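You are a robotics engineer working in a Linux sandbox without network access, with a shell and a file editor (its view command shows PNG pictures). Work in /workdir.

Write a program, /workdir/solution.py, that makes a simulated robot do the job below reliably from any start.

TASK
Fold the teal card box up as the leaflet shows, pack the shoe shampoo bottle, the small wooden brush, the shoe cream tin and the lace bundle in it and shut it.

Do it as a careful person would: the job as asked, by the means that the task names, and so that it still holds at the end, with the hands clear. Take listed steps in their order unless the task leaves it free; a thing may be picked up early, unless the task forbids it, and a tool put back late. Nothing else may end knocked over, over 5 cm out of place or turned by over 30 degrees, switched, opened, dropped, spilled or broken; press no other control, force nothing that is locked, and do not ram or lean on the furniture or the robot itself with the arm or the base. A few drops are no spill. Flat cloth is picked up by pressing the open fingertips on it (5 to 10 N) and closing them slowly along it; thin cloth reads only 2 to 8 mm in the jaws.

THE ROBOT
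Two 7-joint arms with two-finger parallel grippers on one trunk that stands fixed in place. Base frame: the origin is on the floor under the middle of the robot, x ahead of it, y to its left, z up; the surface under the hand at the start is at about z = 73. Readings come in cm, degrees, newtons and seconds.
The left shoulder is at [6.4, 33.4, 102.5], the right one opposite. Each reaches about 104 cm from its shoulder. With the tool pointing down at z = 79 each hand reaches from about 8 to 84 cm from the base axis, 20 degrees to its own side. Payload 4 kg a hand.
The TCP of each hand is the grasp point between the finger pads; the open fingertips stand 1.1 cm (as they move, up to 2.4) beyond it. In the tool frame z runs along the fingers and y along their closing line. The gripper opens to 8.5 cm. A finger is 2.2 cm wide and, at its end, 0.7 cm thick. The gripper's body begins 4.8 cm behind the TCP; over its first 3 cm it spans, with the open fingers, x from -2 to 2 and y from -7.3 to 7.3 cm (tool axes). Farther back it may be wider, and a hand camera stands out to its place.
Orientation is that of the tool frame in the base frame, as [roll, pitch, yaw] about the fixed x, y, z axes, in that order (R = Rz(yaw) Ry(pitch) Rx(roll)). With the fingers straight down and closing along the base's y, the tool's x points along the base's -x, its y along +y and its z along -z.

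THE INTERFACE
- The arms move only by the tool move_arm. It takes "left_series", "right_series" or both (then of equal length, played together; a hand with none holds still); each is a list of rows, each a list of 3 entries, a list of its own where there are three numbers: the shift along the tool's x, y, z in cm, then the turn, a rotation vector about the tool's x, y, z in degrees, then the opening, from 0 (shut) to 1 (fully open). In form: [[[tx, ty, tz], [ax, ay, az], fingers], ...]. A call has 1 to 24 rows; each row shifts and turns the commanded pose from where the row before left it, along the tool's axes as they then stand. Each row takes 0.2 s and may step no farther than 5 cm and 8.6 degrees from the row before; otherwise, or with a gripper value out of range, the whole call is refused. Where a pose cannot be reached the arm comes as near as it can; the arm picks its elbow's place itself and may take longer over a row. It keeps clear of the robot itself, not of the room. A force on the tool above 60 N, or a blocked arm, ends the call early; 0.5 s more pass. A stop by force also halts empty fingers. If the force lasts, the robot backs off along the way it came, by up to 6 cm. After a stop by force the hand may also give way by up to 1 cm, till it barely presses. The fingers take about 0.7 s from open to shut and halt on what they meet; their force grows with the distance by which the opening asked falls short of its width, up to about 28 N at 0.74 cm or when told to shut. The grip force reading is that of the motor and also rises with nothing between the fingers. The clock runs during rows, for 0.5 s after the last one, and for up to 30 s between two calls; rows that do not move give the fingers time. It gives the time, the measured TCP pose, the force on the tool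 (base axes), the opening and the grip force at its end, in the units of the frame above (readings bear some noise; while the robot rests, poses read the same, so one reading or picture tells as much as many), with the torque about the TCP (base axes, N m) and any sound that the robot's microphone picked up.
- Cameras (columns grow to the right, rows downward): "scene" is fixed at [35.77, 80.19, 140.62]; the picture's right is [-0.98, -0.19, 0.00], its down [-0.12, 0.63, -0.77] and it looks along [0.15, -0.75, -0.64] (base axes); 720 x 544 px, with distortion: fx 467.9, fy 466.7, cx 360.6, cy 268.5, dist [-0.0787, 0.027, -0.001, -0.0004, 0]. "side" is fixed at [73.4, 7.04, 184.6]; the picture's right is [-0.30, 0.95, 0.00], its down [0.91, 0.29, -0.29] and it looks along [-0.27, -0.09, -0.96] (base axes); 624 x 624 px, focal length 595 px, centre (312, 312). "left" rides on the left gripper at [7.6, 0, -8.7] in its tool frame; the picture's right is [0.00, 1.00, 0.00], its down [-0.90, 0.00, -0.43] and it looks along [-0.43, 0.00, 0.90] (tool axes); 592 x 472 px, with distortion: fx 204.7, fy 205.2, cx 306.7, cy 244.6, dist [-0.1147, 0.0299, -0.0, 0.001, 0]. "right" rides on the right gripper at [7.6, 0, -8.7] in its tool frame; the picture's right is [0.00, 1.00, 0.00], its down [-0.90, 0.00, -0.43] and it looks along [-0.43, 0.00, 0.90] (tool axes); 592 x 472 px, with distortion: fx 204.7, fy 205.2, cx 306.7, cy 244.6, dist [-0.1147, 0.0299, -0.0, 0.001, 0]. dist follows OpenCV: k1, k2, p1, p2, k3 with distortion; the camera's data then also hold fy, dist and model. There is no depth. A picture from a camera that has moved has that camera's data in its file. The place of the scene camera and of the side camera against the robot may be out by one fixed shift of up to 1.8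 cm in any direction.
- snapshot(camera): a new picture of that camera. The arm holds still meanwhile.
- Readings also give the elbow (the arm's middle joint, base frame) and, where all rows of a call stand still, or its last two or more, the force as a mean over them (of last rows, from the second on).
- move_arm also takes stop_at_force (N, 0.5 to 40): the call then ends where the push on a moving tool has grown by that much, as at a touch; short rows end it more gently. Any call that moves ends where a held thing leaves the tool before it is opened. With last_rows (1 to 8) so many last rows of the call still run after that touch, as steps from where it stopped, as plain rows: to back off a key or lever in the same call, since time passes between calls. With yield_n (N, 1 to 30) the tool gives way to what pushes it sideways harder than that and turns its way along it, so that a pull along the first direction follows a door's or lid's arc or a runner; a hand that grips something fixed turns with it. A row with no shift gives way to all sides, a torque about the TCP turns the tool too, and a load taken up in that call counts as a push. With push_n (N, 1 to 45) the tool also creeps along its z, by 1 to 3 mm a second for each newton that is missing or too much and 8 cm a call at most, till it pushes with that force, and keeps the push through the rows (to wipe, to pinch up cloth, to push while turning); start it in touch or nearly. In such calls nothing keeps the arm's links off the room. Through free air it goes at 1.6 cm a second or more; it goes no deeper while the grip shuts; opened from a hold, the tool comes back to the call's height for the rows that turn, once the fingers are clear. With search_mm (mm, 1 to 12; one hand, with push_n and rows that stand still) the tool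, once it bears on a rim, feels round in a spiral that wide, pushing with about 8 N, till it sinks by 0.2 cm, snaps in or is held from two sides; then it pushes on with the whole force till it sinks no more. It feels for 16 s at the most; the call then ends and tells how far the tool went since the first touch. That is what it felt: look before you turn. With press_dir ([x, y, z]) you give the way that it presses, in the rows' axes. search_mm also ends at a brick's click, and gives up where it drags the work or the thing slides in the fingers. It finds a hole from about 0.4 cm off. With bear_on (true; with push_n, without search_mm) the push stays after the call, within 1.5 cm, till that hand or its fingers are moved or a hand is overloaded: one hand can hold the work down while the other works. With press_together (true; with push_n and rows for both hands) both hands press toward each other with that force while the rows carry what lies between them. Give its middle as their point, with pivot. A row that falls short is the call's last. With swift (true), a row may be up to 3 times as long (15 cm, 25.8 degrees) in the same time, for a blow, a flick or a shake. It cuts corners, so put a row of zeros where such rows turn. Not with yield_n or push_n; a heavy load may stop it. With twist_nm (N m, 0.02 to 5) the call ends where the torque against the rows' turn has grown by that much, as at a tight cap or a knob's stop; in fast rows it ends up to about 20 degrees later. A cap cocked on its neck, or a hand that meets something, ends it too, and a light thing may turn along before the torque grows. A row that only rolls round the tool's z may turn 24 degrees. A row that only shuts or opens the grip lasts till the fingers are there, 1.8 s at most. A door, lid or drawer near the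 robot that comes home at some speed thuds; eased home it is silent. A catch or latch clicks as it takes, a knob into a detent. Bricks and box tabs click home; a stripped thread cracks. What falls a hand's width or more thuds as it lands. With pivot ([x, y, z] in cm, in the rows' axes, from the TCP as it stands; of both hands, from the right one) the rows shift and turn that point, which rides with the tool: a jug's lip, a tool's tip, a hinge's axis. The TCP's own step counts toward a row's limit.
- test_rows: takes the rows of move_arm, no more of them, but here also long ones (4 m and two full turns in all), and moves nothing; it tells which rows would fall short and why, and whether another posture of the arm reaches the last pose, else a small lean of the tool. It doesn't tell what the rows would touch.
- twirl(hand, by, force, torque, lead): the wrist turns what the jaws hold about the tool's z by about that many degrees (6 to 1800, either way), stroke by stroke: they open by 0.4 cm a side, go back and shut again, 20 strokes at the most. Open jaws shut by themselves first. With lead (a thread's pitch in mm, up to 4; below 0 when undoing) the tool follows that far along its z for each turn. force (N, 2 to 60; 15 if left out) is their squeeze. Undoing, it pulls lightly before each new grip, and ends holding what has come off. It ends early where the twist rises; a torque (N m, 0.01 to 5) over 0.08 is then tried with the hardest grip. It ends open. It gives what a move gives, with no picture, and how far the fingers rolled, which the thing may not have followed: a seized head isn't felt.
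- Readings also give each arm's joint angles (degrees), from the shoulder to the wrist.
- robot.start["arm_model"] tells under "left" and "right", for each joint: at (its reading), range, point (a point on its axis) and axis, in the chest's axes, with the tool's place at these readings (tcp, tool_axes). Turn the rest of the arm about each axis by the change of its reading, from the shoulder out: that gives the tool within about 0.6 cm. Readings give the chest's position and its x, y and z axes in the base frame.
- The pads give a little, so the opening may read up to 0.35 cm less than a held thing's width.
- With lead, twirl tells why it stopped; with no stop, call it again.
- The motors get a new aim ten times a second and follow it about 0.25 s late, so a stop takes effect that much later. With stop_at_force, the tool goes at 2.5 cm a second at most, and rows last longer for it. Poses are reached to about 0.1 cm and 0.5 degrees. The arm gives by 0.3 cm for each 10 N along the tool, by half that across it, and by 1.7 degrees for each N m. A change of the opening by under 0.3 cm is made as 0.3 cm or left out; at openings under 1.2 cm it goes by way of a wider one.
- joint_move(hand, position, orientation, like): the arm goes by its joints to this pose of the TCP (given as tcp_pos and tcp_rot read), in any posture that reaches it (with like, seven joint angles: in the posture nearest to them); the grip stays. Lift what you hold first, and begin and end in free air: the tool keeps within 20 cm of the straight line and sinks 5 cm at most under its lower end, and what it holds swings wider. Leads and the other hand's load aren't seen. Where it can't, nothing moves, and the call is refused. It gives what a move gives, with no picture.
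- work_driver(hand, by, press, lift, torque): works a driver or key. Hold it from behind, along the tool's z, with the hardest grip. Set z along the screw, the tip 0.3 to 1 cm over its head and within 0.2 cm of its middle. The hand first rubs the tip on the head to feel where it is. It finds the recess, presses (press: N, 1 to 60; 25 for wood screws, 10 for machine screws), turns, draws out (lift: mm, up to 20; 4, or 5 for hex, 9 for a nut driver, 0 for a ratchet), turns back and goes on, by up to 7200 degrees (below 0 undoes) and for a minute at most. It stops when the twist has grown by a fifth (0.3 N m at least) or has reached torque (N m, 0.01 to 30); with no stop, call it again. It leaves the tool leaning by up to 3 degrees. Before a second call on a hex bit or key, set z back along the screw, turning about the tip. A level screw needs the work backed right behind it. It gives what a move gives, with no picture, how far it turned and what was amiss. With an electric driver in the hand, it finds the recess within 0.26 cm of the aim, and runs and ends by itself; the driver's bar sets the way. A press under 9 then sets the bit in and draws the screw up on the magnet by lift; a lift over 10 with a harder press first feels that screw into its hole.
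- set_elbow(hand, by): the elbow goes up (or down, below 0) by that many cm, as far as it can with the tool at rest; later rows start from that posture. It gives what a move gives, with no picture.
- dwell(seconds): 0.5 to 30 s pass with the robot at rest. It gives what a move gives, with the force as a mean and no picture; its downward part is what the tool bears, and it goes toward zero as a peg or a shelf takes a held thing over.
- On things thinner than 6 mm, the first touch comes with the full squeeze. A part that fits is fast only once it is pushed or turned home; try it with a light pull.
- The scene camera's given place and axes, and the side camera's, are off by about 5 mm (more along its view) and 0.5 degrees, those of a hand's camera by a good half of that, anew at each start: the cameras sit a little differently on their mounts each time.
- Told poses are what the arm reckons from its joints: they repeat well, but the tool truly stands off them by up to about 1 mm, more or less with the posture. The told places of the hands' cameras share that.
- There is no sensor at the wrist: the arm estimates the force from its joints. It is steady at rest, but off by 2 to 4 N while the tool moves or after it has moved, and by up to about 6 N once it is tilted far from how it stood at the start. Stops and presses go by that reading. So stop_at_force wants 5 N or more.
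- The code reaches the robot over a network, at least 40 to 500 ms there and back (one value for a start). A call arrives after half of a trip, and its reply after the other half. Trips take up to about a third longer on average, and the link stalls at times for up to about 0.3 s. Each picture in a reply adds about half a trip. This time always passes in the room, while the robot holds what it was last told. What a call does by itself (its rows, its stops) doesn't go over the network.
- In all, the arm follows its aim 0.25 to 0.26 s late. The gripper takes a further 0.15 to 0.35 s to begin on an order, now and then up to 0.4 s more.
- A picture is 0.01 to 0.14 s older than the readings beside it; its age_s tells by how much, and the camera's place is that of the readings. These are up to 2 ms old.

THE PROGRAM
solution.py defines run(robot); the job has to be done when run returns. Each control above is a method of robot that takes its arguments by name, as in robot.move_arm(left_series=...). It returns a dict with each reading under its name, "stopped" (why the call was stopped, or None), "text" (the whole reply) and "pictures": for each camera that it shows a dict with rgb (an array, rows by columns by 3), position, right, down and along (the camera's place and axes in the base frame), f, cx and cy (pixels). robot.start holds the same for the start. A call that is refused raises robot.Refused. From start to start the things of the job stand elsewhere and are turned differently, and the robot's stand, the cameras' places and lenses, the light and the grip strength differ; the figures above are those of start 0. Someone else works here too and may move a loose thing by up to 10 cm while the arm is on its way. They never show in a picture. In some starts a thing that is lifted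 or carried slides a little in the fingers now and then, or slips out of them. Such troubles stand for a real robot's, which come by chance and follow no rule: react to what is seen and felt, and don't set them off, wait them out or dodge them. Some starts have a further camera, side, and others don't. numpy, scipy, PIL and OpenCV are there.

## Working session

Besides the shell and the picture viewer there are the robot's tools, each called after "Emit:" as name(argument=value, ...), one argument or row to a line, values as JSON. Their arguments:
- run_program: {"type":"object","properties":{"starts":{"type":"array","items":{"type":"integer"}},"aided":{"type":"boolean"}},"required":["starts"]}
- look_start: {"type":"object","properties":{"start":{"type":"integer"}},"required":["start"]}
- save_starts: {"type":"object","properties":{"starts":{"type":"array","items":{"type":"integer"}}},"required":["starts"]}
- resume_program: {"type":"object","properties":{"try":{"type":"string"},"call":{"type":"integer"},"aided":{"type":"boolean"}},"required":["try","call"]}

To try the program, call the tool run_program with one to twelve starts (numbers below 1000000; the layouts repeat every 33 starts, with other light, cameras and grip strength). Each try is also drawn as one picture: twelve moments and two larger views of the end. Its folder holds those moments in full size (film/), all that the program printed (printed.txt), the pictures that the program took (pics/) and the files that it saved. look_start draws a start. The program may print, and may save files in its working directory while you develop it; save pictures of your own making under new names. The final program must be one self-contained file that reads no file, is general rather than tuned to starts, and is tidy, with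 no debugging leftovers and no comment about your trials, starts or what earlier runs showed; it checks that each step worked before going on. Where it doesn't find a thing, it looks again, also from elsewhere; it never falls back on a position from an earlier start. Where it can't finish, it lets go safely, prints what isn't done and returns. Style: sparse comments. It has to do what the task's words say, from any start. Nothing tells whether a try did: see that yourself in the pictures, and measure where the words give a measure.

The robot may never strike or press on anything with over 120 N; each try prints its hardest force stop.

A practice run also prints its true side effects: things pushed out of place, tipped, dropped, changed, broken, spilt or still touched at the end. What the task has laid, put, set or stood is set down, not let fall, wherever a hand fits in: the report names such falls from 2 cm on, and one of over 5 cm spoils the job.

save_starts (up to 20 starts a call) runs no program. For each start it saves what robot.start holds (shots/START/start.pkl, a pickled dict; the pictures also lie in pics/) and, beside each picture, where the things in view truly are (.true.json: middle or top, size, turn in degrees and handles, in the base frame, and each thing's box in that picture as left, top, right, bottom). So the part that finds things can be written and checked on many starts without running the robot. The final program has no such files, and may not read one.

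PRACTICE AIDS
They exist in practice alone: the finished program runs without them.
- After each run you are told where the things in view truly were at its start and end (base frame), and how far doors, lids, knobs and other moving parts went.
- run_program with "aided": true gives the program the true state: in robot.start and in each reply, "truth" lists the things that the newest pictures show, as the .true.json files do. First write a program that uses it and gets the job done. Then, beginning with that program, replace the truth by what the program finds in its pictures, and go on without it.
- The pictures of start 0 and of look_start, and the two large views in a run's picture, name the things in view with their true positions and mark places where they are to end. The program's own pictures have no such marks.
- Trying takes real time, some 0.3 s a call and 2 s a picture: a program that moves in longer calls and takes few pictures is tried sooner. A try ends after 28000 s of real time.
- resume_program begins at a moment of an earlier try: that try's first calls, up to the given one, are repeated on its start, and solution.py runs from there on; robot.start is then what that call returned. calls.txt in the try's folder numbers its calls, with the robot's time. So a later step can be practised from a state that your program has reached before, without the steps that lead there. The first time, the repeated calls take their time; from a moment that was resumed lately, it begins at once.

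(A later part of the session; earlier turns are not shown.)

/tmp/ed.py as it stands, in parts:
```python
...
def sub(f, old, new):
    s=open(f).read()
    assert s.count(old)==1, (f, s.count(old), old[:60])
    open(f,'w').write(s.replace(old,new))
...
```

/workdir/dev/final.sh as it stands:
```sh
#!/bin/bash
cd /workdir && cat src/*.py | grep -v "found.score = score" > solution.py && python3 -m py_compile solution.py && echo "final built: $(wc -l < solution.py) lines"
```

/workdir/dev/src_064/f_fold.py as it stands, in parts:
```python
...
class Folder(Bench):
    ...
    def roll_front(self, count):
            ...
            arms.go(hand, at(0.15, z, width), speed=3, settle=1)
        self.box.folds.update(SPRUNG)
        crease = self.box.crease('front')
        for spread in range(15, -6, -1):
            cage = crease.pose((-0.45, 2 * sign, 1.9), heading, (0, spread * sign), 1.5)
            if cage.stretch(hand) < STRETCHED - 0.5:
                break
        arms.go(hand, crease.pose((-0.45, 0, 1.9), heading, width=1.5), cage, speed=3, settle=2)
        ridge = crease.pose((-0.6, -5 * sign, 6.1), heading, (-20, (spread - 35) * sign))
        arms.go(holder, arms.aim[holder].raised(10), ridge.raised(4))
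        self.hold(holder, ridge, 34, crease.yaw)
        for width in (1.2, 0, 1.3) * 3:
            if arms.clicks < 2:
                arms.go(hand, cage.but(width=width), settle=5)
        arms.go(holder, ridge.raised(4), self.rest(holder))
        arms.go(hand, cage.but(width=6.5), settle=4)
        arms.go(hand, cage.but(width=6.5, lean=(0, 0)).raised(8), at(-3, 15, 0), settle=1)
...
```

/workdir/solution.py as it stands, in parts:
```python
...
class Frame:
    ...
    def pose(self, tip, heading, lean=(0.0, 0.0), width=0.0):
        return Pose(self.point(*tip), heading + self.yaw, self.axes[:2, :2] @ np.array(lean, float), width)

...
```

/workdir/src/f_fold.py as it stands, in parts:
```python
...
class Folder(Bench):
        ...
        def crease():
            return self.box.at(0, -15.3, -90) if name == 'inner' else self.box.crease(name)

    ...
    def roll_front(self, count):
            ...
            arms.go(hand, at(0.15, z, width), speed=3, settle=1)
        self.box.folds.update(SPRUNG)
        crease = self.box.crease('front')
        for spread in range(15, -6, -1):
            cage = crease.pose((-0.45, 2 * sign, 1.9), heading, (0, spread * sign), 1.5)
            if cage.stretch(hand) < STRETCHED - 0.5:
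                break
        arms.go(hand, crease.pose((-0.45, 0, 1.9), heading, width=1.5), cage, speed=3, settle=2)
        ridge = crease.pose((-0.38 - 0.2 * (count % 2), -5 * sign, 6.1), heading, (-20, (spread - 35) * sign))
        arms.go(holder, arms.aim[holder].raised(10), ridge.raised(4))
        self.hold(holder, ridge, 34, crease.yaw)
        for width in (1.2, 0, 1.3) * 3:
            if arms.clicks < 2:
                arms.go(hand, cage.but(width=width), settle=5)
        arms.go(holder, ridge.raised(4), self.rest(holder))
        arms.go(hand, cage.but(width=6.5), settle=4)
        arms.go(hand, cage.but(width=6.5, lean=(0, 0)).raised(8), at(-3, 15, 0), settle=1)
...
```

```bash
cd /workdir && python3 - <<'EOF'
exec(open('tools/ed.py').read())
sub('src/f_fold.py', "ridge = crease.pose((-0.6, -5 * sign, 6.1)", "ridge = crease.pose((-0.38 - 0.2 * (count % 2), -5 * sign, 6.1)")
EOF
dev/final.sh; rm -rf dev/src_073; cp -r src dev/src_073; grep -n "ridge = " solution.py; grep -c "SPY\|trace" solution.py
```

```text
final built: 1544 lines
1220:        ridge = crease.pose((-0.38 - 0.2 * (count % 2), -5 * sign, 6.1), heading, (-20, (spread - 35) * sign))
0
```

Emit:
run_program(
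  starts=[223,224,227,228,229,230],
)

```text
start 223: the program ran to its end; ended at 788 s after 369 calls; force stops 0; side effects: none; picture: runs/073_start223/film.png
truly, at the start (base frame, cm): teal card box middle [43.8, 21.2, 73.1], turned 10.0 degrees; shoe shampoo bottle middle [49.6, -21.2, 74.4], turned 93.0 degrees; teal card box inside top [43.8, 21.4, 73.3], turned 10.0 degrees; small wooden brush middle [56.1, -20.9, 74.5], turned 88.0 degrees; shoe cream tin middle [63.1, -20.8, 74.4], turned 91.0 degrees; lace bundle middle [70.0, -20.7, 74.3], turned 95.0 degrees; teal card box right side middle [56.7, 23.4, 73.1], turned to 0.0 degrees (shut 90.0, open 0.0); teal card box right front ear middle [58.7, 11.8, 73.1], turned to -0.0 degrees (shut 90.0, open 0.0); teal card box front wall middle [45.8, 9.3, 73.1], turned to -0.0 degrees (shut 90.0, open 0.0); teal card box wall top middle [46.4, 6.1, 73.1], turned to 0.0 degrees (shut 90.0, open 0.0); teal card box inner wall middle [46.9, 2.9, 73.1], turned to 0.0 degrees (shut 90.0, open 0.0); teal card box right back ear middle [54.7, 35.0, 73.1], turned to 0.0 degrees (shut 90.0, open 0.0); teal card box back wall middle [41.8, 33.1, 73.1], turned to -0.0 degrees (shut 90.0, open 0.0); cream goods tray middle [59.5, -20.9, 73.6], turned 91.0 degrees; teal card box left side middle [30.9, 19.0, 73.1], turned to -0.0 degrees (shut 90.0, open 0.0); teal card box left front ear middle [32.9, 7.4, 73.1], turned to -0.0 degrees (shut 90.0, open 0.0)
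truly, at the end (base frame, cm): teal card box middle [49.0, 3.1, 73.1], turned 1.0 degrees; shoe shampoo bottle middle [43.5, 3.6, 74.3], turned 91.0 degrees; teal card box inside top [49.0, 3.2, 73.3], turned 1.0 degrees; small wooden brush middle [54.8, 1.7, 74.4], turned 92.0 degrees; shoe cream tin middle [48.8, 8.5, 74.3], turned 170.0 degrees; lace bundle middle [49.3, 0.5, 74.2], turned 92.0 degrees; teal card box wall top middle [49.2, -5.8, 79.0], turned to 83.2 degrees (shut 90.0, open 0.0); teal card box left front ear middle [42.0, -5.9, 76.1], turned to 89.6 degrees (shut 90.0, open 0.0); teal card box front wall middle [49.2, -6.1, 76.1], turned to 89.6 degrees (shut 90.0, open 0.0); teal card box inner wall middle [49.2, -5.4, 76.2], turned to 96.1 degrees (shut 90.0, open 0.0); teal card box lid flap middle [49.2, -5.0, 76.2], turned to 89.2 degrees (shut 90.0, open 0.0); teal card box left lid wing middle [39.5, 3.0, 76.5], turned to 95.4 degrees (shut 90.0, open 0.0); teal card box left side middle [38.8, 2.8, 76.1], turned to 89.3 degrees (shut 90.0, open 0.0); teal card box lid middle [49.0, 3.6, 78.8], turned to 91.0 degrees (shut 90.0, open 0.0); teal card box right front ear middle [56.5, -5.6, 76.1], turned to 89.6 degrees (shut 90.0, open 0.0); cream goods tray middle [59.1, -20.9, 73.6], turned 91.0 degrees
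truly, parts that move: teal card box right side turns from 90 (shut) to 0 (open) degrees: 0 at the start, 0 to 149.8 on the way, 89.3 at the end; teal card box right front ear turns from 90 (shut) to 0 (open) degrees: -0 at the start, -40.9 to 149.7 on the way, 89.6 at the end; teal card box front wall turns from 90 (shut) to 0 (open) degrees: -0 at the start, -0.5 to 90.4 on the way, 89.6 at the end; teal card box wall top turns from 90 (shut) to 0 (open) degrees: 0 at the start, -0.4 to 85.1 on the way, 83.2 at the end; teal card box inner wall turns from 90 (shut) to 0 (open) degrees: 0 at the start, 0 to 129.7 on the way, 96.1 at the end; teal card box right back ear turns from 90 (shut) to 0 (open) degrees: 0 at the start, -40.9 to 150.2 on the way, 89.9 at the end; teal card box back wall turns from 90 (shut) to 0 (open) degrees: -0 at the start, -2.6 to 90.4 on the way, 90 at the end; teal card box left side turns from 90 (shut) to 0 (open) degrees: -0 at the start, -0 to 150.6 on the way, 89.3 at the end

start 224: the program ran to its end; ended at 903 s after 424 calls; force stops 0; side effects: none; picture: runs/073_start224/film.png
truly, at the start (base frame, cm): teal card box middle [62.1, 16.4, 73.1], turned 173.0 degrees; shoe shampoo bottle middle [53.5, -31.1, 74.4], turned 78.0 degrees; teal card box inside top [62.0, 16.2, 73.3], turned 173.0 degrees; small wooden brush middle [59.9, -32.7, 74.5], turned 73.0 degrees; shoe cream tin middle [66.7, -34.4, 74.4], turned 76.0 degrees; lace bundle middle [73.4, -36.1, 74.3], turned 80.0 degrees; cream goods tray middle [63.2, -33.5, 73.6], turned 76.0 degrees; teal card box lid flap middle [57.7, -18.1, 73.1], turned to 0.0 degrees (shut 90.0, open 0.0); teal card box right back ear middle [47.6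, 6.3, 73.1], turned to 0.0 degrees (shut 90.0, open 0.0); teal card box right side middle [49.1, 18.0, 73.1], turned to 0.0 degrees (shut 90.0, open 0.0); teal card box lid middle [59.1, -7.1, 73.1], turned to 0.0 degrees (shut 90.0, open 0.0); teal card box right lid wing middle [47.1, -5.9, 73.1], turned to 0.0 degrees (shut 90.0, open 0.0); teal card box back wall middle [60.5, 4.4, 73.1], turned to -0.0 degrees (shut 90.0, open 0.0); teal card box left lid wing middle [70.9, -9.0, 73.1], turned to 0.0 degrees (shut 90.0, open 0.0); teal card box right front ear middle [50.6, 29.7, 73.1], turned to -0.0 degrees (shut 90.0, open 0.0); teal card box front wall middle [63.6, 28.3, 73.1], turned to -0.0 degrees (shut 90.0, open 0.0)
truly, at the end (base frame, cm): teal card box middle [53.5, 2.6, 73.1], turned -1.0 degrees; shoe shampoo bottle middle [48.0, 3.3, 74.3], turned 89.0 degrees; teal card box inside top [53.5, 2.8, 73.3], turned -1.0 degrees; small wooden brush middle [59.3, 0.9, 74.4], turned 89.0 degrees; shoe cream tin middle [53.8, 7.9, 74.3], turned 166.0 degrees; lace bundle middle [53.7, 0.0, 74.2], turned 89.0 degrees; teal card box wall top middle [53.3, -6.2, 79.0], turned to 80.5 degrees (shut 90.0, open 0.0); teal card box left front ear middle [46.0, -6.1, 76.1], turned to 89.6 degrees (shut 90.0, open 0.0); teal card box front wall middle [53.2, -6.6, 76.1], turned to 89.6 degrees (shut 90.0, open 0.0); teal card box inner wall middle [53.3, -5.9, 76.2], turned to 98.7 degrees (shut 90.0, open 0.0); teal card box lid flap middle [53.3, -5.5, 76.3], turned to 89.4 degrees (shut 90.0, open 0.0); teal card box lid middle [53.5, 3.1, 78.8], turned to 90.8 degrees (shut 90.0, open 0.0); teal card box left lid wing middle [44.0, 3.0, 76.6], turned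 to 95.9 degrees (shut 90.0, open 0.0); teal card box left side middle [43.3, 2.8, 76.1], turned to 89.3 degrees (shut 90.0, open 0.0); cream goods tray middle [63.3, -33.5, 73.6], turned 76.0 degrees; teal card box right lid wing middle [63.0, 2.6, 76.6], turned to 95.0 degrees (shut 90.0, open 0.0)
truly, parts that move: teal card box lid flap turns from 90 (shut) to 0 (open) degrees: 0 at the start, 0 to 105.7 on the way, 89.4 at the end; teal card box right back ear turns from 90 (shut) to 0 (open) degrees: 0 at the start, -46.9 to 150.8 on the way, 89.9 at the end; teal card box right side turns from 90 (shut) to 0 (open) degrees: 0 at the start, -2.6 to 151.4 on the way, 89.3 at the end; teal card box lid turns from 90 (shut) to 0 (open) degrees: 0 at the start, -0.9 to 90.8 on the way, 90.8 at the end; teal card box right lid wing turns from 90 (shut) to 0 (open) degrees: 0 at the start, 0 to 160.7 on the way, 95 at the end; teal card box back wall turns from 90 (shut) to 0 (open) degrees: -0 at the start, -3.1 to 90.4 on the way, 90 at the end; teal card box left lid wing turns from 90 (shut) to 0 (open) degrees: 0 at the start, -2.8 to 161.5 on the way, 95.9 at the end; teal card box right front ear turns from 90 (shut) to 0 (open) degrees: -0 at the start, -47 to 150 on the way, 89.6 at the end
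fold a side up: lost sight of the box
pack the lace bundle: stopped in row 3 (right hand): the held thing left the tool; the commanded pose is now the measured one

start 227: the program ran to its end; ended at 895 s after 464 calls; force stops 0; side effects: none; picture: runs/073_start227/film.png
truly, at the start (base frame, cm): teal card box middle [58.5, 6.3, 73.1], turned -168.0 degrees; shoe shampoo bottle middle [66.2, -42.9, 74.4], turned -99.0 degrees; teal card box inside top [58.6, 6.1, 73.3], turned -168.0 degrees; small wooden brush middle [59.7, -41.7, 74.5], turned -104.0 degrees; shoe cream tin middle [52.9, -40.3, 74.4], turned -101.0 degrees; lace bundle middle [46.1, -39.0, 74.3], turned -97.0 degrees; cream goods tray middle [56.4, -41.0, 73.6], turned -101.0 degrees; teal card box right lid wing middle [51.9, -19.7, 73.1], turned to 0.0 degrees (shut 90.0, open 0.0); teal card box right side middle [45.8, 3.5, 73.1], turned to 0.0 degrees (shut 90.0, open 0.0); teal card box front wall middle [56.0, 18.1, 73.1], turned to -0.0 degrees (shut 90.0, open 0.0); teal card box lid flap middle [65.9, -27.7, 73.1], turned to 0.0 degrees (shut 90.0, open 0.0); teal card box right front ear middle [43.3, 15.0, 73.1], turned to -0.0 degrees (shut 90.0, open 0.0); teal card box wall top middle [55.3, 21.2, 73.1], turned to -0.0 degrees (shut 90.0, open 0.0); teal card box back wall middle [61.1, -5.5, 73.1], turned to -0.0 degrees (shut 90.0, open 0.0); teal card box right back ear middle [48.3, -8.0, 73.1], turned to 0.0 degrees (shut 90.0, open 0.0); teal card box inner wall middle [54.6, 24.3, 73.1], turned to -0.0 degrees (shut 90.0, open 0.0)
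truly, at the end (base frame, cm): teal card box middle [50.3, 12.2, 73.1], turned 0.0 degrees; shoe shampoo bottle middle [66.2, -42.9, 74.4], turned -99.0 degrees; teal card box inside top [50.3, 12.4, 73.3], turned 0.0 degrees; small wooden brush middle [59.7, -41.7, 74.5], turned -104.0 degrees; shoe cream tin middle [52.9, -40.3, 74.4], turned -101.0 degrees; lace bundle middle [46.1, -39.0, 74.3], turned -97.0 degrees; teal card box lid flap middle [50.3, 41.4, 87.9], turned to 46.0 degrees (shut 90.0, open 0.0); teal card box left lid wing middle [40.8, 32.6, 83.0], turned to 94.1 degrees (shut 90.0, open 0.0); teal card box lid middle [50.3, 33.5, 80.9], turned to -0.8 degrees (shut 90.0, open 0.0); teal card box right lid wing middle [59.9, 32.6, 83.0], turned to 93.5 degrees (shut 90.0, open 0.0); teal card box wall top middle [50.3, 3.3, 79.0], turned to 81.5 degrees (shut 90.0, open 0.0); teal card box front wall middle [50.3, 3.0, 76.1], turned to 89.6 degrees (shut 90.0, open 0.0); teal card box left front ear middle [43.0, 3.4, 76.1], turned to 89.6 degrees (shut 90.0, open 0.0); teal card box inner wall middle [50.3, 3.7, 76.2], turned to 97.8 degrees (shut 90.0, open 0.0); teal card box right front ear middle [57.5, 3.3, 76.1], turned to 89.6 degrees (shut 90.0, open 0.0); cream goods tray middle [56.4, -41.0, 73.6], turned -101.0 degrees
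truly, parts that move: teal card box right lid wing turns from 90 (shut) to 0 (open) degrees: 0 at the start, 0 to 158.7 on the way, 93.5 at the end; teal card box right side turns from 90 (shut) to 0 (open) degrees: 0 at the start, -0.1 to 150.6 on the way, 88.9 at the end; teal card box front wall turns from 90 (shut) to 0 (open) degrees: -0 at the start, -0 to 90.5 on the way, 89.6 at the end; teal card box lid flap turns from 90 (shut) to 0 (open) degrees: 0 at the start, 0 to 89.8 on the way, 46 at the end; teal card box right front ear turns from 90 (shut) to 0 (open) degrees: -0 at the start, -43.8 to 149.8 on the way, 89.6 at the end; teal card box wall top turns from 90 (shut) to 0 (open) degrees: -0 at the start, -0.1 to 83.7 on the way, 81.5 at the end; teal card box back wall turns from 90 (shut) to 0 (open) degrees: -0 at the start, -3.1 to 86.3 on the way, 33 at the end; teal card box right back ear turns from 90 (shut) to 0 (open) degrees: 0 at the start, -43.7 to 151 on the way, 87.8 at the end
pack the shoe shampoo bottle: the shoe shampoo bottle is nowhere to be seen
pack the shoe shampoo bottle: the shoe shampoo bottle is nowhere to be seen
pack the shoe shampoo bottle: the shoe shampoo bottle is nowhere to be seen
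pack the shoe shampoo bottle: the shoe shampoo bottle is nowhere to be seen
pack the shoe shampoo bottle: the shoe shampoo bottle is nowhere to be seen
Stopped: could not pack the shoe shampoo bottle. Not done: pack the goods, shut the lid.

start 228: the program ran to its end; ended at 824 s after 379 calls; force stops 0; side effects: none; picture: runs/073_start228/film.png
truly, at the start (base frame, cm): teal card box middle [55.5, 19.8, 73.1], turned 165.0 degrees; shoe shampoo bottle middle [65.0, -40.1, 74.4], turned 164.0 degrees; teal card box inside top [55.5, 19.6, 73.3], turned 165.0 degrees; small wooden brush middle [67.0, -33.8, 74.5], turned 159.0 degrees; shoe cream tin middle [69.2, -27.1, 74.4], turned 162.0 degrees; lace bundle middle [71.3, -20.6, 74.3], turned 166.0 degrees; teal card box back wall middle [52.3, 8.1, 73.1], turned to -0.0 degrees (shut 90.0, open 0.0); teal card box right side middle [42.9, 23.2, 73.1], turned to -0.0 degrees (shut 90.0, open 0.0); teal card box right back ear middle [39.8, 11.9, 73.1], turned to 0.0 degrees (shut 90.0, open 0.0); teal card box front wall middle [58.7, 31.4, 73.1], turned to -0.0 degrees (shut 90.0, open 0.0); teal card box left side middle [68.1, 16.3, 73.1], turned to 0.0 degrees (shut 90.0, open 0.0); teal card box left back ear middle [65.0, 5.0, 73.1], turned to 0.0 degrees (shut 90.0, open 0.0); teal card box right front ear middle [46.1, 34.6, 73.1], turned to -0.0 degrees (shut 90.0, open 0.0); teal card box wall top middle [59.6, 34.6, 73.1], turned to -0.0 degrees (shut 90.0, open 0.0); teal card box lid middle [49.3, -3.0, 73.1], turned to 0.0 degrees (shut 90.0, open 0.0); teal card box lid flap middle [46.4, -13.7, 73.1], turned to 0.0 degrees (shut 90.0, open 0.0)
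truly, at the end (base frame, cm): teal card box middle [48.9, 3.3, 73.1], turned -2.0 degrees; shoe shampoo bottle middle [43.4, 2.0, 74.3], turned -92.0 degrees; teal card box inside top [48.9, 3.5, 73.3], turned -2.0 degrees; small wooden brush middle [54.6, 1.5, 74.4], turned -92.0 degrees; shoe cream tin middle [49.3, 8.7, 74.3], turned -116.0 degrees; lace bundle middle [49.1, 0.7, 74.2], turned -92.0 degrees; teal card box wall top middle [48.7, -5.6, 79.0], turned to 80.8 degrees (shut 90.0, open 0.0); teal card box front wall middle [48.6, -5.9, 76.1], turned to 89.6 degrees (shut 90.0, open 0.0); teal card box inner wall middle [48.7, -5.2, 76.2], turned to 98.4 degrees (shut 90.0, open 0.0); teal card box lid flap middle [48.7, -4.8, 76.2], turned to 89.1 degrees (shut 90.0, open 0.0); teal card box left front ear middle [41.4, -5.3, 76.1], turned to 89.6 degrees (shut 90.0, open 0.0); teal card box right front ear middle [55.9, -5.8, 76.1], turned to 89.6 degrees (shut 90.0, open 0.0); teal card box lid middle [49.0, 3.8, 78.8], turned to 91.1 degrees (shut 90.0, open 0.0); teal card box left lid wing middle [39.5, 3.8, 76.5], turned to 95.0 degrees (shut 90.0, open 0.0); teal card box left side middle [38.8, 3.6, 76.1], turned to 89.3 degrees (shut 90.0, open 0.0); teal card box right lid wing middle [58.5, 3.2, 76.5], turned to 94.5 degrees (shut 90.0, open 0.0)
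truly, parts that move: teal card box back wall turns from 90 (shut) to 0 (open) degrees: -0 at the start, -3 to 90.4 on the way, 90 at the end; teal card box right side turns from 90 (shut) to 0 (open) degrees: -0 at the start, -0.1 to 151 on the way, 89.3 at the end; teal card box right back ear turns from 90 (shut) to 0 (open) degrees: 0 at the start, -44.9 to 151.1 on the way, 89.9 at the end; teal card box front wall turns from 90 (shut) to 0 (open) degrees: -0 at the start, -0 to 90.5 on the way, 89.6 at the end; teal card box left side turns from 90 (shut) to 0 (open) degrees: 0 at the start, 0 to 152.3 on the way, 89.3 at the end; teal card box left back ear turns from 90 (shut) to 0 (open) degrees: 0 at the start, -50.4 to 149.1 on the way, 89.6 at the end; teal card box right front ear turns from 90 (shut) to 0 (open) degrees: -0 at the start, -44.9 to 149.9 on the way, 89.6 at the end; teal card box wall top turns from 90 (shut) to 0 (open) degrees: -0 at the start, -0.1 to 83 on the way, 80.8 at the end

start 229: the program ran to its end; ended at 698 s after 380 calls; force stops 0; side effects: none; picture: runs/073_start229/film.png
truly, at the start (base frame, cm): teal card box middle [55.6, 28.1, 73.1], turned 30.0 degrees; shoe shampoo bottle middle [74.7, -23.5, 74.4], turned -53.0 degrees; teal card box inside top [55.6, 28.2, 73.3], turned 30.0 degrees; small wooden brush middle [69.3, -27.4, 74.5], turned -58.0 degrees; shoe cream tin middle [63.6, -31.3, 74.4], turned -55.0 degrees; lace bundle middle [57.9, -35.3, 74.3], turned -51.0 degrees; teal card box left front ear middle [50.3, 11.4, 73.1], turned to -0.0 degrees (shut 90.0, open 0.0); teal card box left side middle [44.4, 21.5, 73.1], turned to 0.0 degrees (shut 90.0, open 0.0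); cream goods tray middle [66.5, -29.3, 73.6], turned -55.0 degrees; teal card box front wall middle [61.7, 17.7, 73.1], turned to -0.0 degrees (shut 90.0, open 0.0); teal card box wall top middle [63.4, 14.9, 73.1], turned to 0.0 degrees (shut 90.0, open 0.0); teal card box left back ear middle [38.4, 31.7, 73.1], turned to 0.0 degrees (shut 90.0, open 0.0); teal card box inner wall middle [65.0, 12.1, 73.1], turned to 0.0 degrees (shut 90.0, open 0.0); teal card box back wall middle [49.6, 38.5, 73.1], turned to -0.0 degrees (shut 90.0, open 0.0); teal card box right front ear middle [72.8, 24.5, 73.1], turned to -0.0 degrees (shut 90.0, open 0.0); teal card box right side middle [66.9, 34.7, 73.1], turned to -0.0 degrees (shut 90.0, open 0.0)
truly, at the end (base frame, cm): teal card box middle [50.1, 3.2, 73.1], turned -1.0 degrees; shoe shampoo bottle middle [44.6, 3.6, 74.3], turned 89.0 degrees; teal card box inside top [50.1, 3.3, 73.3], turned -1.0 degrees; small wooden brush middle [55.7, 0.9, 74.4], turned 89.0 degrees; shoe cream tin middle [50.1, 8.6, 74.3], turned 32.0 degrees; lace bundle middle [50.2, 0.7, 74.2], turned 89.0 degrees; teal card box wall top middle [50.0, -5.7, 79.0], turned to 81.9 degrees (shut 90.0, open 0.0); teal card box front wall middle [50.0, -6.0, 76.1], turned to 89.6 degrees (shut 90.0, open 0.0); teal card box left front ear middle [42.8, -5.6, 76.1], turned to 89.6 degrees (shut 90.0, open 0.0); teal card box inner wall middle [50.0, -5.3, 76.2], turned to 97.3 degrees (shut 90.0, open 0.0); teal card box lid flap middle [50.0, -5.0, 76.3], turned to 89.5 degrees (shut 90.0, open 0.0); teal card box right front ear middle [57.2, -5.8, 76.1], turned to 89.6 degrees (shut 90.0, open 0.0); teal card box lid middle [50.1, 3.7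, 78.9], turned to 90.7 degrees (shut 90.0, open 0.0); teal card box left lid wing middle [40.6, 3.5, 76.6], turned to 94.8 degrees (shut 90.0, open 0.0); teal card box left side middle [39.9, 3.3, 76.1], turned to 89.3 degrees (shut 90.0, open 0.0); cream goods tray middle [66.5, -29.3, 73.6], turned -55.0 degrees
truly, parts that move: teal card box left front ear turns from 90 (shut) to 0 (open) degrees: -0 at the start, -45.1 to 150.7 on the way, 89.6 at the end; teal card box left side turns from 90 (shut) to 0 (open) degrees: 0 at the start, -0.8 to 151 on the way, 89.3 at the end; teal card box front wall turns from 90 (shut) to 0 (open) degrees: -0 at the start, -1 to 90.5 on the way, 89.6 at the end; teal card box wall top turns from 90 (shut) to 0 (open) degrees: 0 at the start, -0.3 to 83.9 on the way, 81.9 at the end; teal card box left back ear turns from 90 (shut) to 0 (open) degrees: 0 at the start, -45.1 to 150.1 on the way, 89.6 at the end; teal card box inner wall turns from 90 (shut) to 0 (open) degrees: 0 at the start, 0 to 130.2 on the way, 97.3 at the end; teal card box back wall turns from 90 (shut) to 0 (open) degrees: -0 at the start, -2.1 to 90.4 on the way, 90 at the end; teal card box right front ear turns from 90 (shut) to 0 (open) degrees: -0 at the start, -46.6 to 149.5 on the way, 89.6 at the end

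start 230: the program ran to its end; ended at 741 s after 398 calls; force stops 0; side effects: none; picture: runs/073_start230/film.png
truly, at the start (base frame, cm): teal card box middle [55.7, 11.0, 73.1], turned 149.0 degrees; shoe shampoo bottle middle [56.6, -40.0, 74.4], turned 106.0 degrees; teal card box inside top [55.6, 10.9, 73.3], turned 149.0 degrees; small wooden brush middle [63.0, -38.2, 74.5], turned 101.0 degrees; shoe cream tin middle [69.8, -36.5, 74.4], turned 104.0 degrees; lace bundle middle [76.5, -34.8, 74.3], turned 108.0 degrees; teal card box right back ear middle [38.4, 7.6, 73.1], turned to 0.0 degrees (shut 90.0, open 0.0); teal card box right lid wing middle [33.1, -3.4, 73.1], turned to 0.0 degrees (shut 90.0, open 0.0); teal card box back wall middle [49.5, 0.6, 73.1], turned to -0.0 degrees (shut 90.0, open 0.0); cream goods tray middle [66.3, -37.4, 73.6], turned 104.0 degrees; teal card box lid middle [43.5, -9.3, 73.1], turned to 0.0 degrees (shut 90.0, open 0.0); teal card box right side middle [44.5, 17.7, 73.1], turned to 0.0 degrees (shut 90.0, open 0.0); teal card box lid flap middle [37.8, -18.8, 73.1], turned to 0.0 degrees (shut 90.0, open 0.0); teal card box left lid wing middle [53.6, -15.7, 73.1], turned to 0.0 degrees (shut 90.0, open 0.0); teal card box left back ear middle [60.8, -5.8, 73.1], turned to 0.0 degrees (shut 90.0, open 0.0); teal card box right front ear middle [50.5, 27.8, 73.1], turned to 0.0 degrees (shut 90.0, open 0.0)
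truly, at the end (base frame, cm): teal card box middle [48.9, 3.0, 73.1], turned -2.0 degrees; shoe shampoo bottle middle [43.4, 1.7, 74.3], turned -92.0 degrees; teal card box inside top [48.9, 3.2, 73.3], turned -2.0 degrees; small wooden brush middle [54.6, 1.2, 74.4], turned -92.0 degrees; shoe cream tin middle [49.1, 8.1, 74.3], turned -165.0 degrees; lace bundle middle [49.0, 0.4, 74.2], turned -92.0 degrees; teal card box wall top middle [48.6, -5.8, 79.0], turned to 79.0 degrees (shut 90.0, open 0.0); teal card box front wall middle [48.6, -6.1, 76.1], turned to 89.6 degrees (shut 90.0, open 0.0); teal card box inner wall middle [48.6, -5.4, 76.2], turned to 100.1 degrees (shut 90.0, open 0.0); teal card box lid flap middle [48.6, -5.1, 76.1], turned to 88.9 degrees (shut 90.0, open 0.0); teal card box left front ear middle [41.4, -5.5, 76.1], turned to 89.6 degrees (shut 90.0, open 0.0); teal card box right front ear middle [55.8, -6.1, 76.1], turned to 89.6 degrees (shut 90.0, open 0.0); teal card box lid middle [48.9, 3.5, 78.7], turned to 91.3 degrees (shut 90.0, open 0.0); teal card box left lid wing middle [39.4, 3.6, 76.5], turned to 94.2 degrees (shut 90.0, open 0.0); teal card box left side middle [38.8, 3.4, 76.1], turned to 89.4 degrees (shut 90.0, open 0.0); teal card box right lid wing middle [58.5, 2.9, 76.5], turned to 93.7 degrees (shut 90.0, open 0.0)
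truly, parts that move: teal card box right back ear turns from 90 (shut) to 0 (open) degrees: 0 at the start, -49.9 to 150.2 on the way, 89.9 at the end; teal card box right lid wing turns from 90 (shut) to 0 (open) degrees: 0 at the start, 0 to 159 on the way, 93.7 at the end; teal card box back wall turns from 90 (shut) to 0 (open) degrees: -0 at the start, -3.1 to 90.4 on the way, 90 at the end; teal card box lid turns from 90 (shut) to 0 (open) degrees: 0 at the start, -0.9 to 91.3 on the way, 91.3 at the end; teal card box right side turns from 90 (shut) to 0 (open) degrees: 0 at the start, -0.2 to 152.2 on the way, 89.4 at the end; teal card box lid flap turns from 90 (shut) to 0 (open) degrees: 0 at the start, 0 to 104.9 on the way, 88.9 at the end; teal card box left lid wing turns from 90 (shut) to 0 (open) degrees: 0 at the start, -1 to 159.7 on the way, 94.2 at the end; teal card box left back ear turns from 90 (shut) to 0 (open) degrees: 0 at the start, -28.6 to 149.3 on the way, 89.6 at the end
```

```bash
cd /workdir
ls runs/073_start227/pics/*.png | sed 's/.*\///; s/.png//' | sed -n 62,84p | tr '\n' ' '
```

```text
351_right 353_right 355_right 358_left 361_left 364_left 366_left 369_right 371_right 373_right 375_right 377_right 380_right 382_right 384_right 386_right 388_right 390_right 393_left 395_left 399_left 401_left 404_left 
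```

```bash
cd /workdir; ls; ls runs | tail -20; cat src/c_view2.py; cat tools/goodtest.py
```

```text
__pycache__
dev
pics
runs
shots
solution.py
src
start0
tools
view
064_start215
064_start216
064_start217
064_start220
064_start221
064_start222
065_start217
066_start217
067_start217
068_start217
069_start75
070_start78
071_start80
072_start153
073_start223
073_start224
073_start227
073_start228
073_start229
073_start230
class Good:
    """One of the goods: its size, its place in the box, and the steps in colour across its outline.

    A step is (feature, inner patch, outer patch), a patch is (x from, x to, y from, y to) in one quarter of the top.
    """

    def __init__(self, name, size, place, lean, steps, least):
        self.name, self.place, self.lean, self.least = name, place, lean, least
        self.length, self.width, self.height = size
        self.steps = steps


GOODS = (
    Good('shoe shampoo bottle', (11.0, 3.8, 2.1), (-5.6, -0.8), 12, (
        ('yellow', (2.7, 3.5, 0, 1.6), (3.5, 4.3, 0, 1.6)), ('yellow', (0, 3.2, 1.3, 1.9), (0, 3.2, 1.9, 2.5))), 0.18),
    Good('small wooden brush', (9.0, 3.2, 2.3), (5.8, -1.8), -12, (
        ('wood', (3.3, 4.3, 0, 0.8), (4.5, 5.3, 0, 0.8)), ('wood', (0, 1.8, 0.6, 1.4), (0, 1.8, 1.6, 2.4)),
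        ('wood', (1.8, 3.4, 0.5, 1.3), (1.8, 3.4, 1.5, 2.3))), 0.3),
    Good('lace bundle', (8.4, 2.8, 1.8), (0.2, -2.8), 0, (
        ('tan', (0.6, 1.6, 0, 1.2), (1.6, 2.6, 0, 1.2)), ('tan', (0, 1.4, 0, 1.2), (2.6, 3.8, 0, 0.8)),
        ('cord', (1.7, 3.3, 0.3, 1.3), (1.7, 3.3, 1.5, 2.3)), ('wood', (0, 1.4, 0.6, 1.4), (0, 1.4, 1.6, 2.4))), 0.19),
    Good('shoe cream tin', (5.4, 5.4, 2.0), (0.0, 5.0), 0, (
        ('blue', (1.7, 2.5, 0, 0.8), (2.5, 3.3, 0, 0.8)), ('blue', (0, 0.8, 1.7, 2.5), (0, 0.8, 2.5, 3.3)),
        ('blue', (1.1, 1.7, 1.1, 1.7), (1.9, 2.5, 1.9, 2.5))), 0.12))


class Place(Frame):
    """Axes on a good, x along it, with its size as seen from above."""

    def __init__(self, x, y, yaw, length, width, tumbled=False):
        super().__init__(x, y, yaw)
        self.length, self.width, self.tumbled = length, width, tumbled
        self.round = length < width + 1

    def covers(self, points, margin):
        x, y, _ = np.moveaxis(self.local(points), -1, 0)
        return rounded_box(x, y, self.length, self.width, 1) < margin


def colour_features(rgb):
    red, green, blue = np.moveaxis(rgb, 2, 0)
    warm = (red - blue) / (red + blue + 20)
    light = np.log(red + green + blue + 20)
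    yellow = np.clip((2 * green - red - blue) / (2 * green + red + blue + 20) / 0.12 - 0.15, 0, 1) * (warm > 0.2)
    tan = np.clip(warm / 0.24, 0, 1.7) * (1 - yellow)
    return {'yellow': yellow, 'tan': tan, 'wood': tan + 0.6 * light,
            'cord': light + 5 * abs(light - cv2.blur(light, (3, 3))) - 0.5 * abs(warm) / 0.24,
            'blue': np.clip((blue - green) / (blue + green + 20) / 0.18, 0, 1) * (warm < -0.06)}


def find_good(view, good, others, near, radius, base, edge):
    """The place of a good that lies flat at height base, within radius of a point and clear of the others, or None."""
    def best(middle, yaw, radius, step, strict=0.85):
        span = np.arange(-round((radius + 5.6) / step), round((radius + 5.6) / step) + 1) * step
        x, y = np.meshgrid(span, span)
        frame = Frame(*middle[:2], yaw)
        points = np.stack([x, y, np.full(x.shape, base + good.height - 0.2)], -1) @ frame.axes.T + frame.origin
        pixels = view.project(points)
        features = colour_features(view.sample(view.rgb, pixels))
        shown = view.sample(np.ones_like(view.teal), pixels) * view.bare(pixels)

        def mean(image, patch, sx, sy):
            size = [max(round((patch[i + 1] - patch[i]) / step), 1) for i in (0, 2)]
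            shift = [sign * (patch[i] + patch[i + 1]) / 2 / step + 0.5 * (1 - n % 2)
                     for i, sign, n in zip((0, 2), (sx, sy), size)]
            return cv2.warpAffine(cv2.blur(image, size), np.c_[np.eye(2), shift], image.shape,
                                  flags=cv2.INTER_LINEAR | cv2.WARP_INVERSE_MAP)

        steps = np.array([mean(features[name], inner, sx, sy) - mean(features[name], outer, sx, sy)
                          for name, inner, outer in good.steps for sx in (1, -1) for sy in (1, -1)])
        whole = cv2.blur(shown, (round(good.length * 0.8 / step), round(good.width / step))) > 0.9
        free = np.all([np.hypot(x, y) <= radius, points[..., 0] > edge + 1,
                       *(~place.covers(points, -0.6) for place in others)], 0)
        score = ((1 - strict) * steps.mean(0) + strict * steps.min(0)) * whole * free
        return score.max(), *frame.point(x.flat[score.argmax()], y.flat[score.argmax()], 0)[:2], yaw

    round_top = good.length == good.width
    _, *middle, yaw = max(best(near, yaw, radius, 0.25) for yaw in range(0, 45 if round_top else 180, 10))
    score, *middle, yaw = max(best(middle, yaw + d, 0.5, 0.1) for d in (-6, -3, 0, 3, 6))
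    found = Place(*max(best(middle, yaw + d, 0.5, 0.1, 0.1) for d in range(-6, 7, 2))[1:], good.length, good.width)
    found.score = score
    return found if score > good.least else None


def find_lump(view, box, tray, others, near, radius, edge):
    """The largest patch near a point, on the way from tray to box, that is none of these nor table nor another good, or None."""
    step = 0.2
    span = np.arange(-radius - 6, radius + 6, step)
    x, y = np.meshgrid(near[0] + span, near[1] + span)
    points = np.stack([x, y, np.full(x.shape, TABLE + 2.5)], -1)
    pixels = view.project(points)
    rgb, warm, teal = view.sample(view.rgb, pixels), view.sample(view.warm, pixels, np.nan), view.sample(view.teal, pixels)
    card = cv2.erode(view.silhouette(view.rim_points(box)[2]), np.ones((5, 5))).astype(np.float32)
    depth = rounded_box(*np.moveaxis(tray.local(points), 2, 0)[:2], 27.5, 12.5, 1.5)
    shown = np.isfinite(warm) & view.bare(pixels) & (x > edge + 1.5)
    wood, light = shown & (abs(warm - 0.28) < 0.16), np.log(rgb.sum(2) + 20)
    contrast = light - cv2.blur(light * wood, (61, 61)) / (cv2.blur(wood * 1.0, (61, 61)) + 1e-6)
    even = (contrast > -0.5) & (contrast < 0.17)
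    ground = wood & (depth > -1.5) & (even | (depth < 2)) | (abs(warm - 0.08) < 0.11) & (depth < 2)
    plain = (teal > 0.15) & (colour_features(rgb)['blue'] < 0.6) | ground & (view.sample(card, pixels) < 0.5)
    for place in others:
        plain |= place.covers(points, 0.7)
    odd = (shown & ~plain).astype(np.uint8)
    for operation, size in ((cv2.MORPH_OPEN, 3), (cv2.MORPH_CLOSE, 5), (cv2.MORPH_OPEN, 9)):
        odd = cv2.morphologyEx(odd, operation, cv2.getStructuringElement(cv2.MORPH_ELLIPSE, (size, size)))
    outlines = cv2.findContours(odd, cv2.RETR_EXTERNAL, cv2.CHAIN_APPROX_NONE)[0]
    for outline in sorted(outlines, key=cv2.contourArea, reverse=True):
        middle, size, yaw = cv2.minAreaRect(outline)
        width, length = np.sort(size) * step + step
        place = Place(*(near[:2] + span[0] + np.array(middle) * step), yaw + 90 * (size[1] > size[0]), length, width, True)
        astray = np.linalg.norm(np.linspace(tray.origin, box.origin, 12) - place.origin, axis=1).min() > 15
        if cv2.contourArea(outline) * step ** 2 > 7 and width < 7 and length < 14:
            if not astray and np.linalg.norm(place.origin - near) < radius:
                return place
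    return None


exec(open('/workdir/tools/goods.py').read())
t0=time.time()
for g,k in zip(GOODS,('shampoo','brush','laces','tin')):
    R={0:[],1:[]}; F=[]; least=g.least; g.least=-9
    for n,(vs,T,tray) in DATA.items():
        t=T[g.name]; fr=Frame(*t['centre'][:2],t['yaw'])
        if k=='shampoo': fr=fr.at(-1,0,0)
        near=min(vs[1:],key=lambda v:np.linalg.norm(v.position[:2]-fr.origin[:2]))
        for i,v in enumerate((vs[0],near)):
            f=find_good(v,g,[],tray.origin,24 if i==0 else 14,0.4,20); R[i].append((*fr.local(f.origin)[:2],wrap(2*(f.yaw-fr.yaw))/2,f.score))
        v=vs[0]; keep=v.rgb.copy()
        m=np.zeros(v.teal.shape,np.uint8); cv2.fillPoly(m,[v.project(np.array([fr.point(a*(g.length/2+.5),b*(g.width/2+.9),1.6) for a,b in ((1,1),(1,-1),(-1,-1),(-1,1))])).astype(np.int32)],1)
        v.rgb[m>0]=v.sample(v.rgb,v.project(tray.point(0,5.3,.4)[None,None]))[0,0]
        F.append(find_good(v,g,[],tray.origin,30,0.4,20).score); v.rgb=keep
    for i in R:
        a=np.array(R[i]); print(k,i,'mean',a.mean(0).round(2),'maxabs',abs(a[:,:3]).max(0).round(2),'min score %.2f'%a[:,3].min())
    print('  false',np.round(F,2))
print(time.time()-t0)
```

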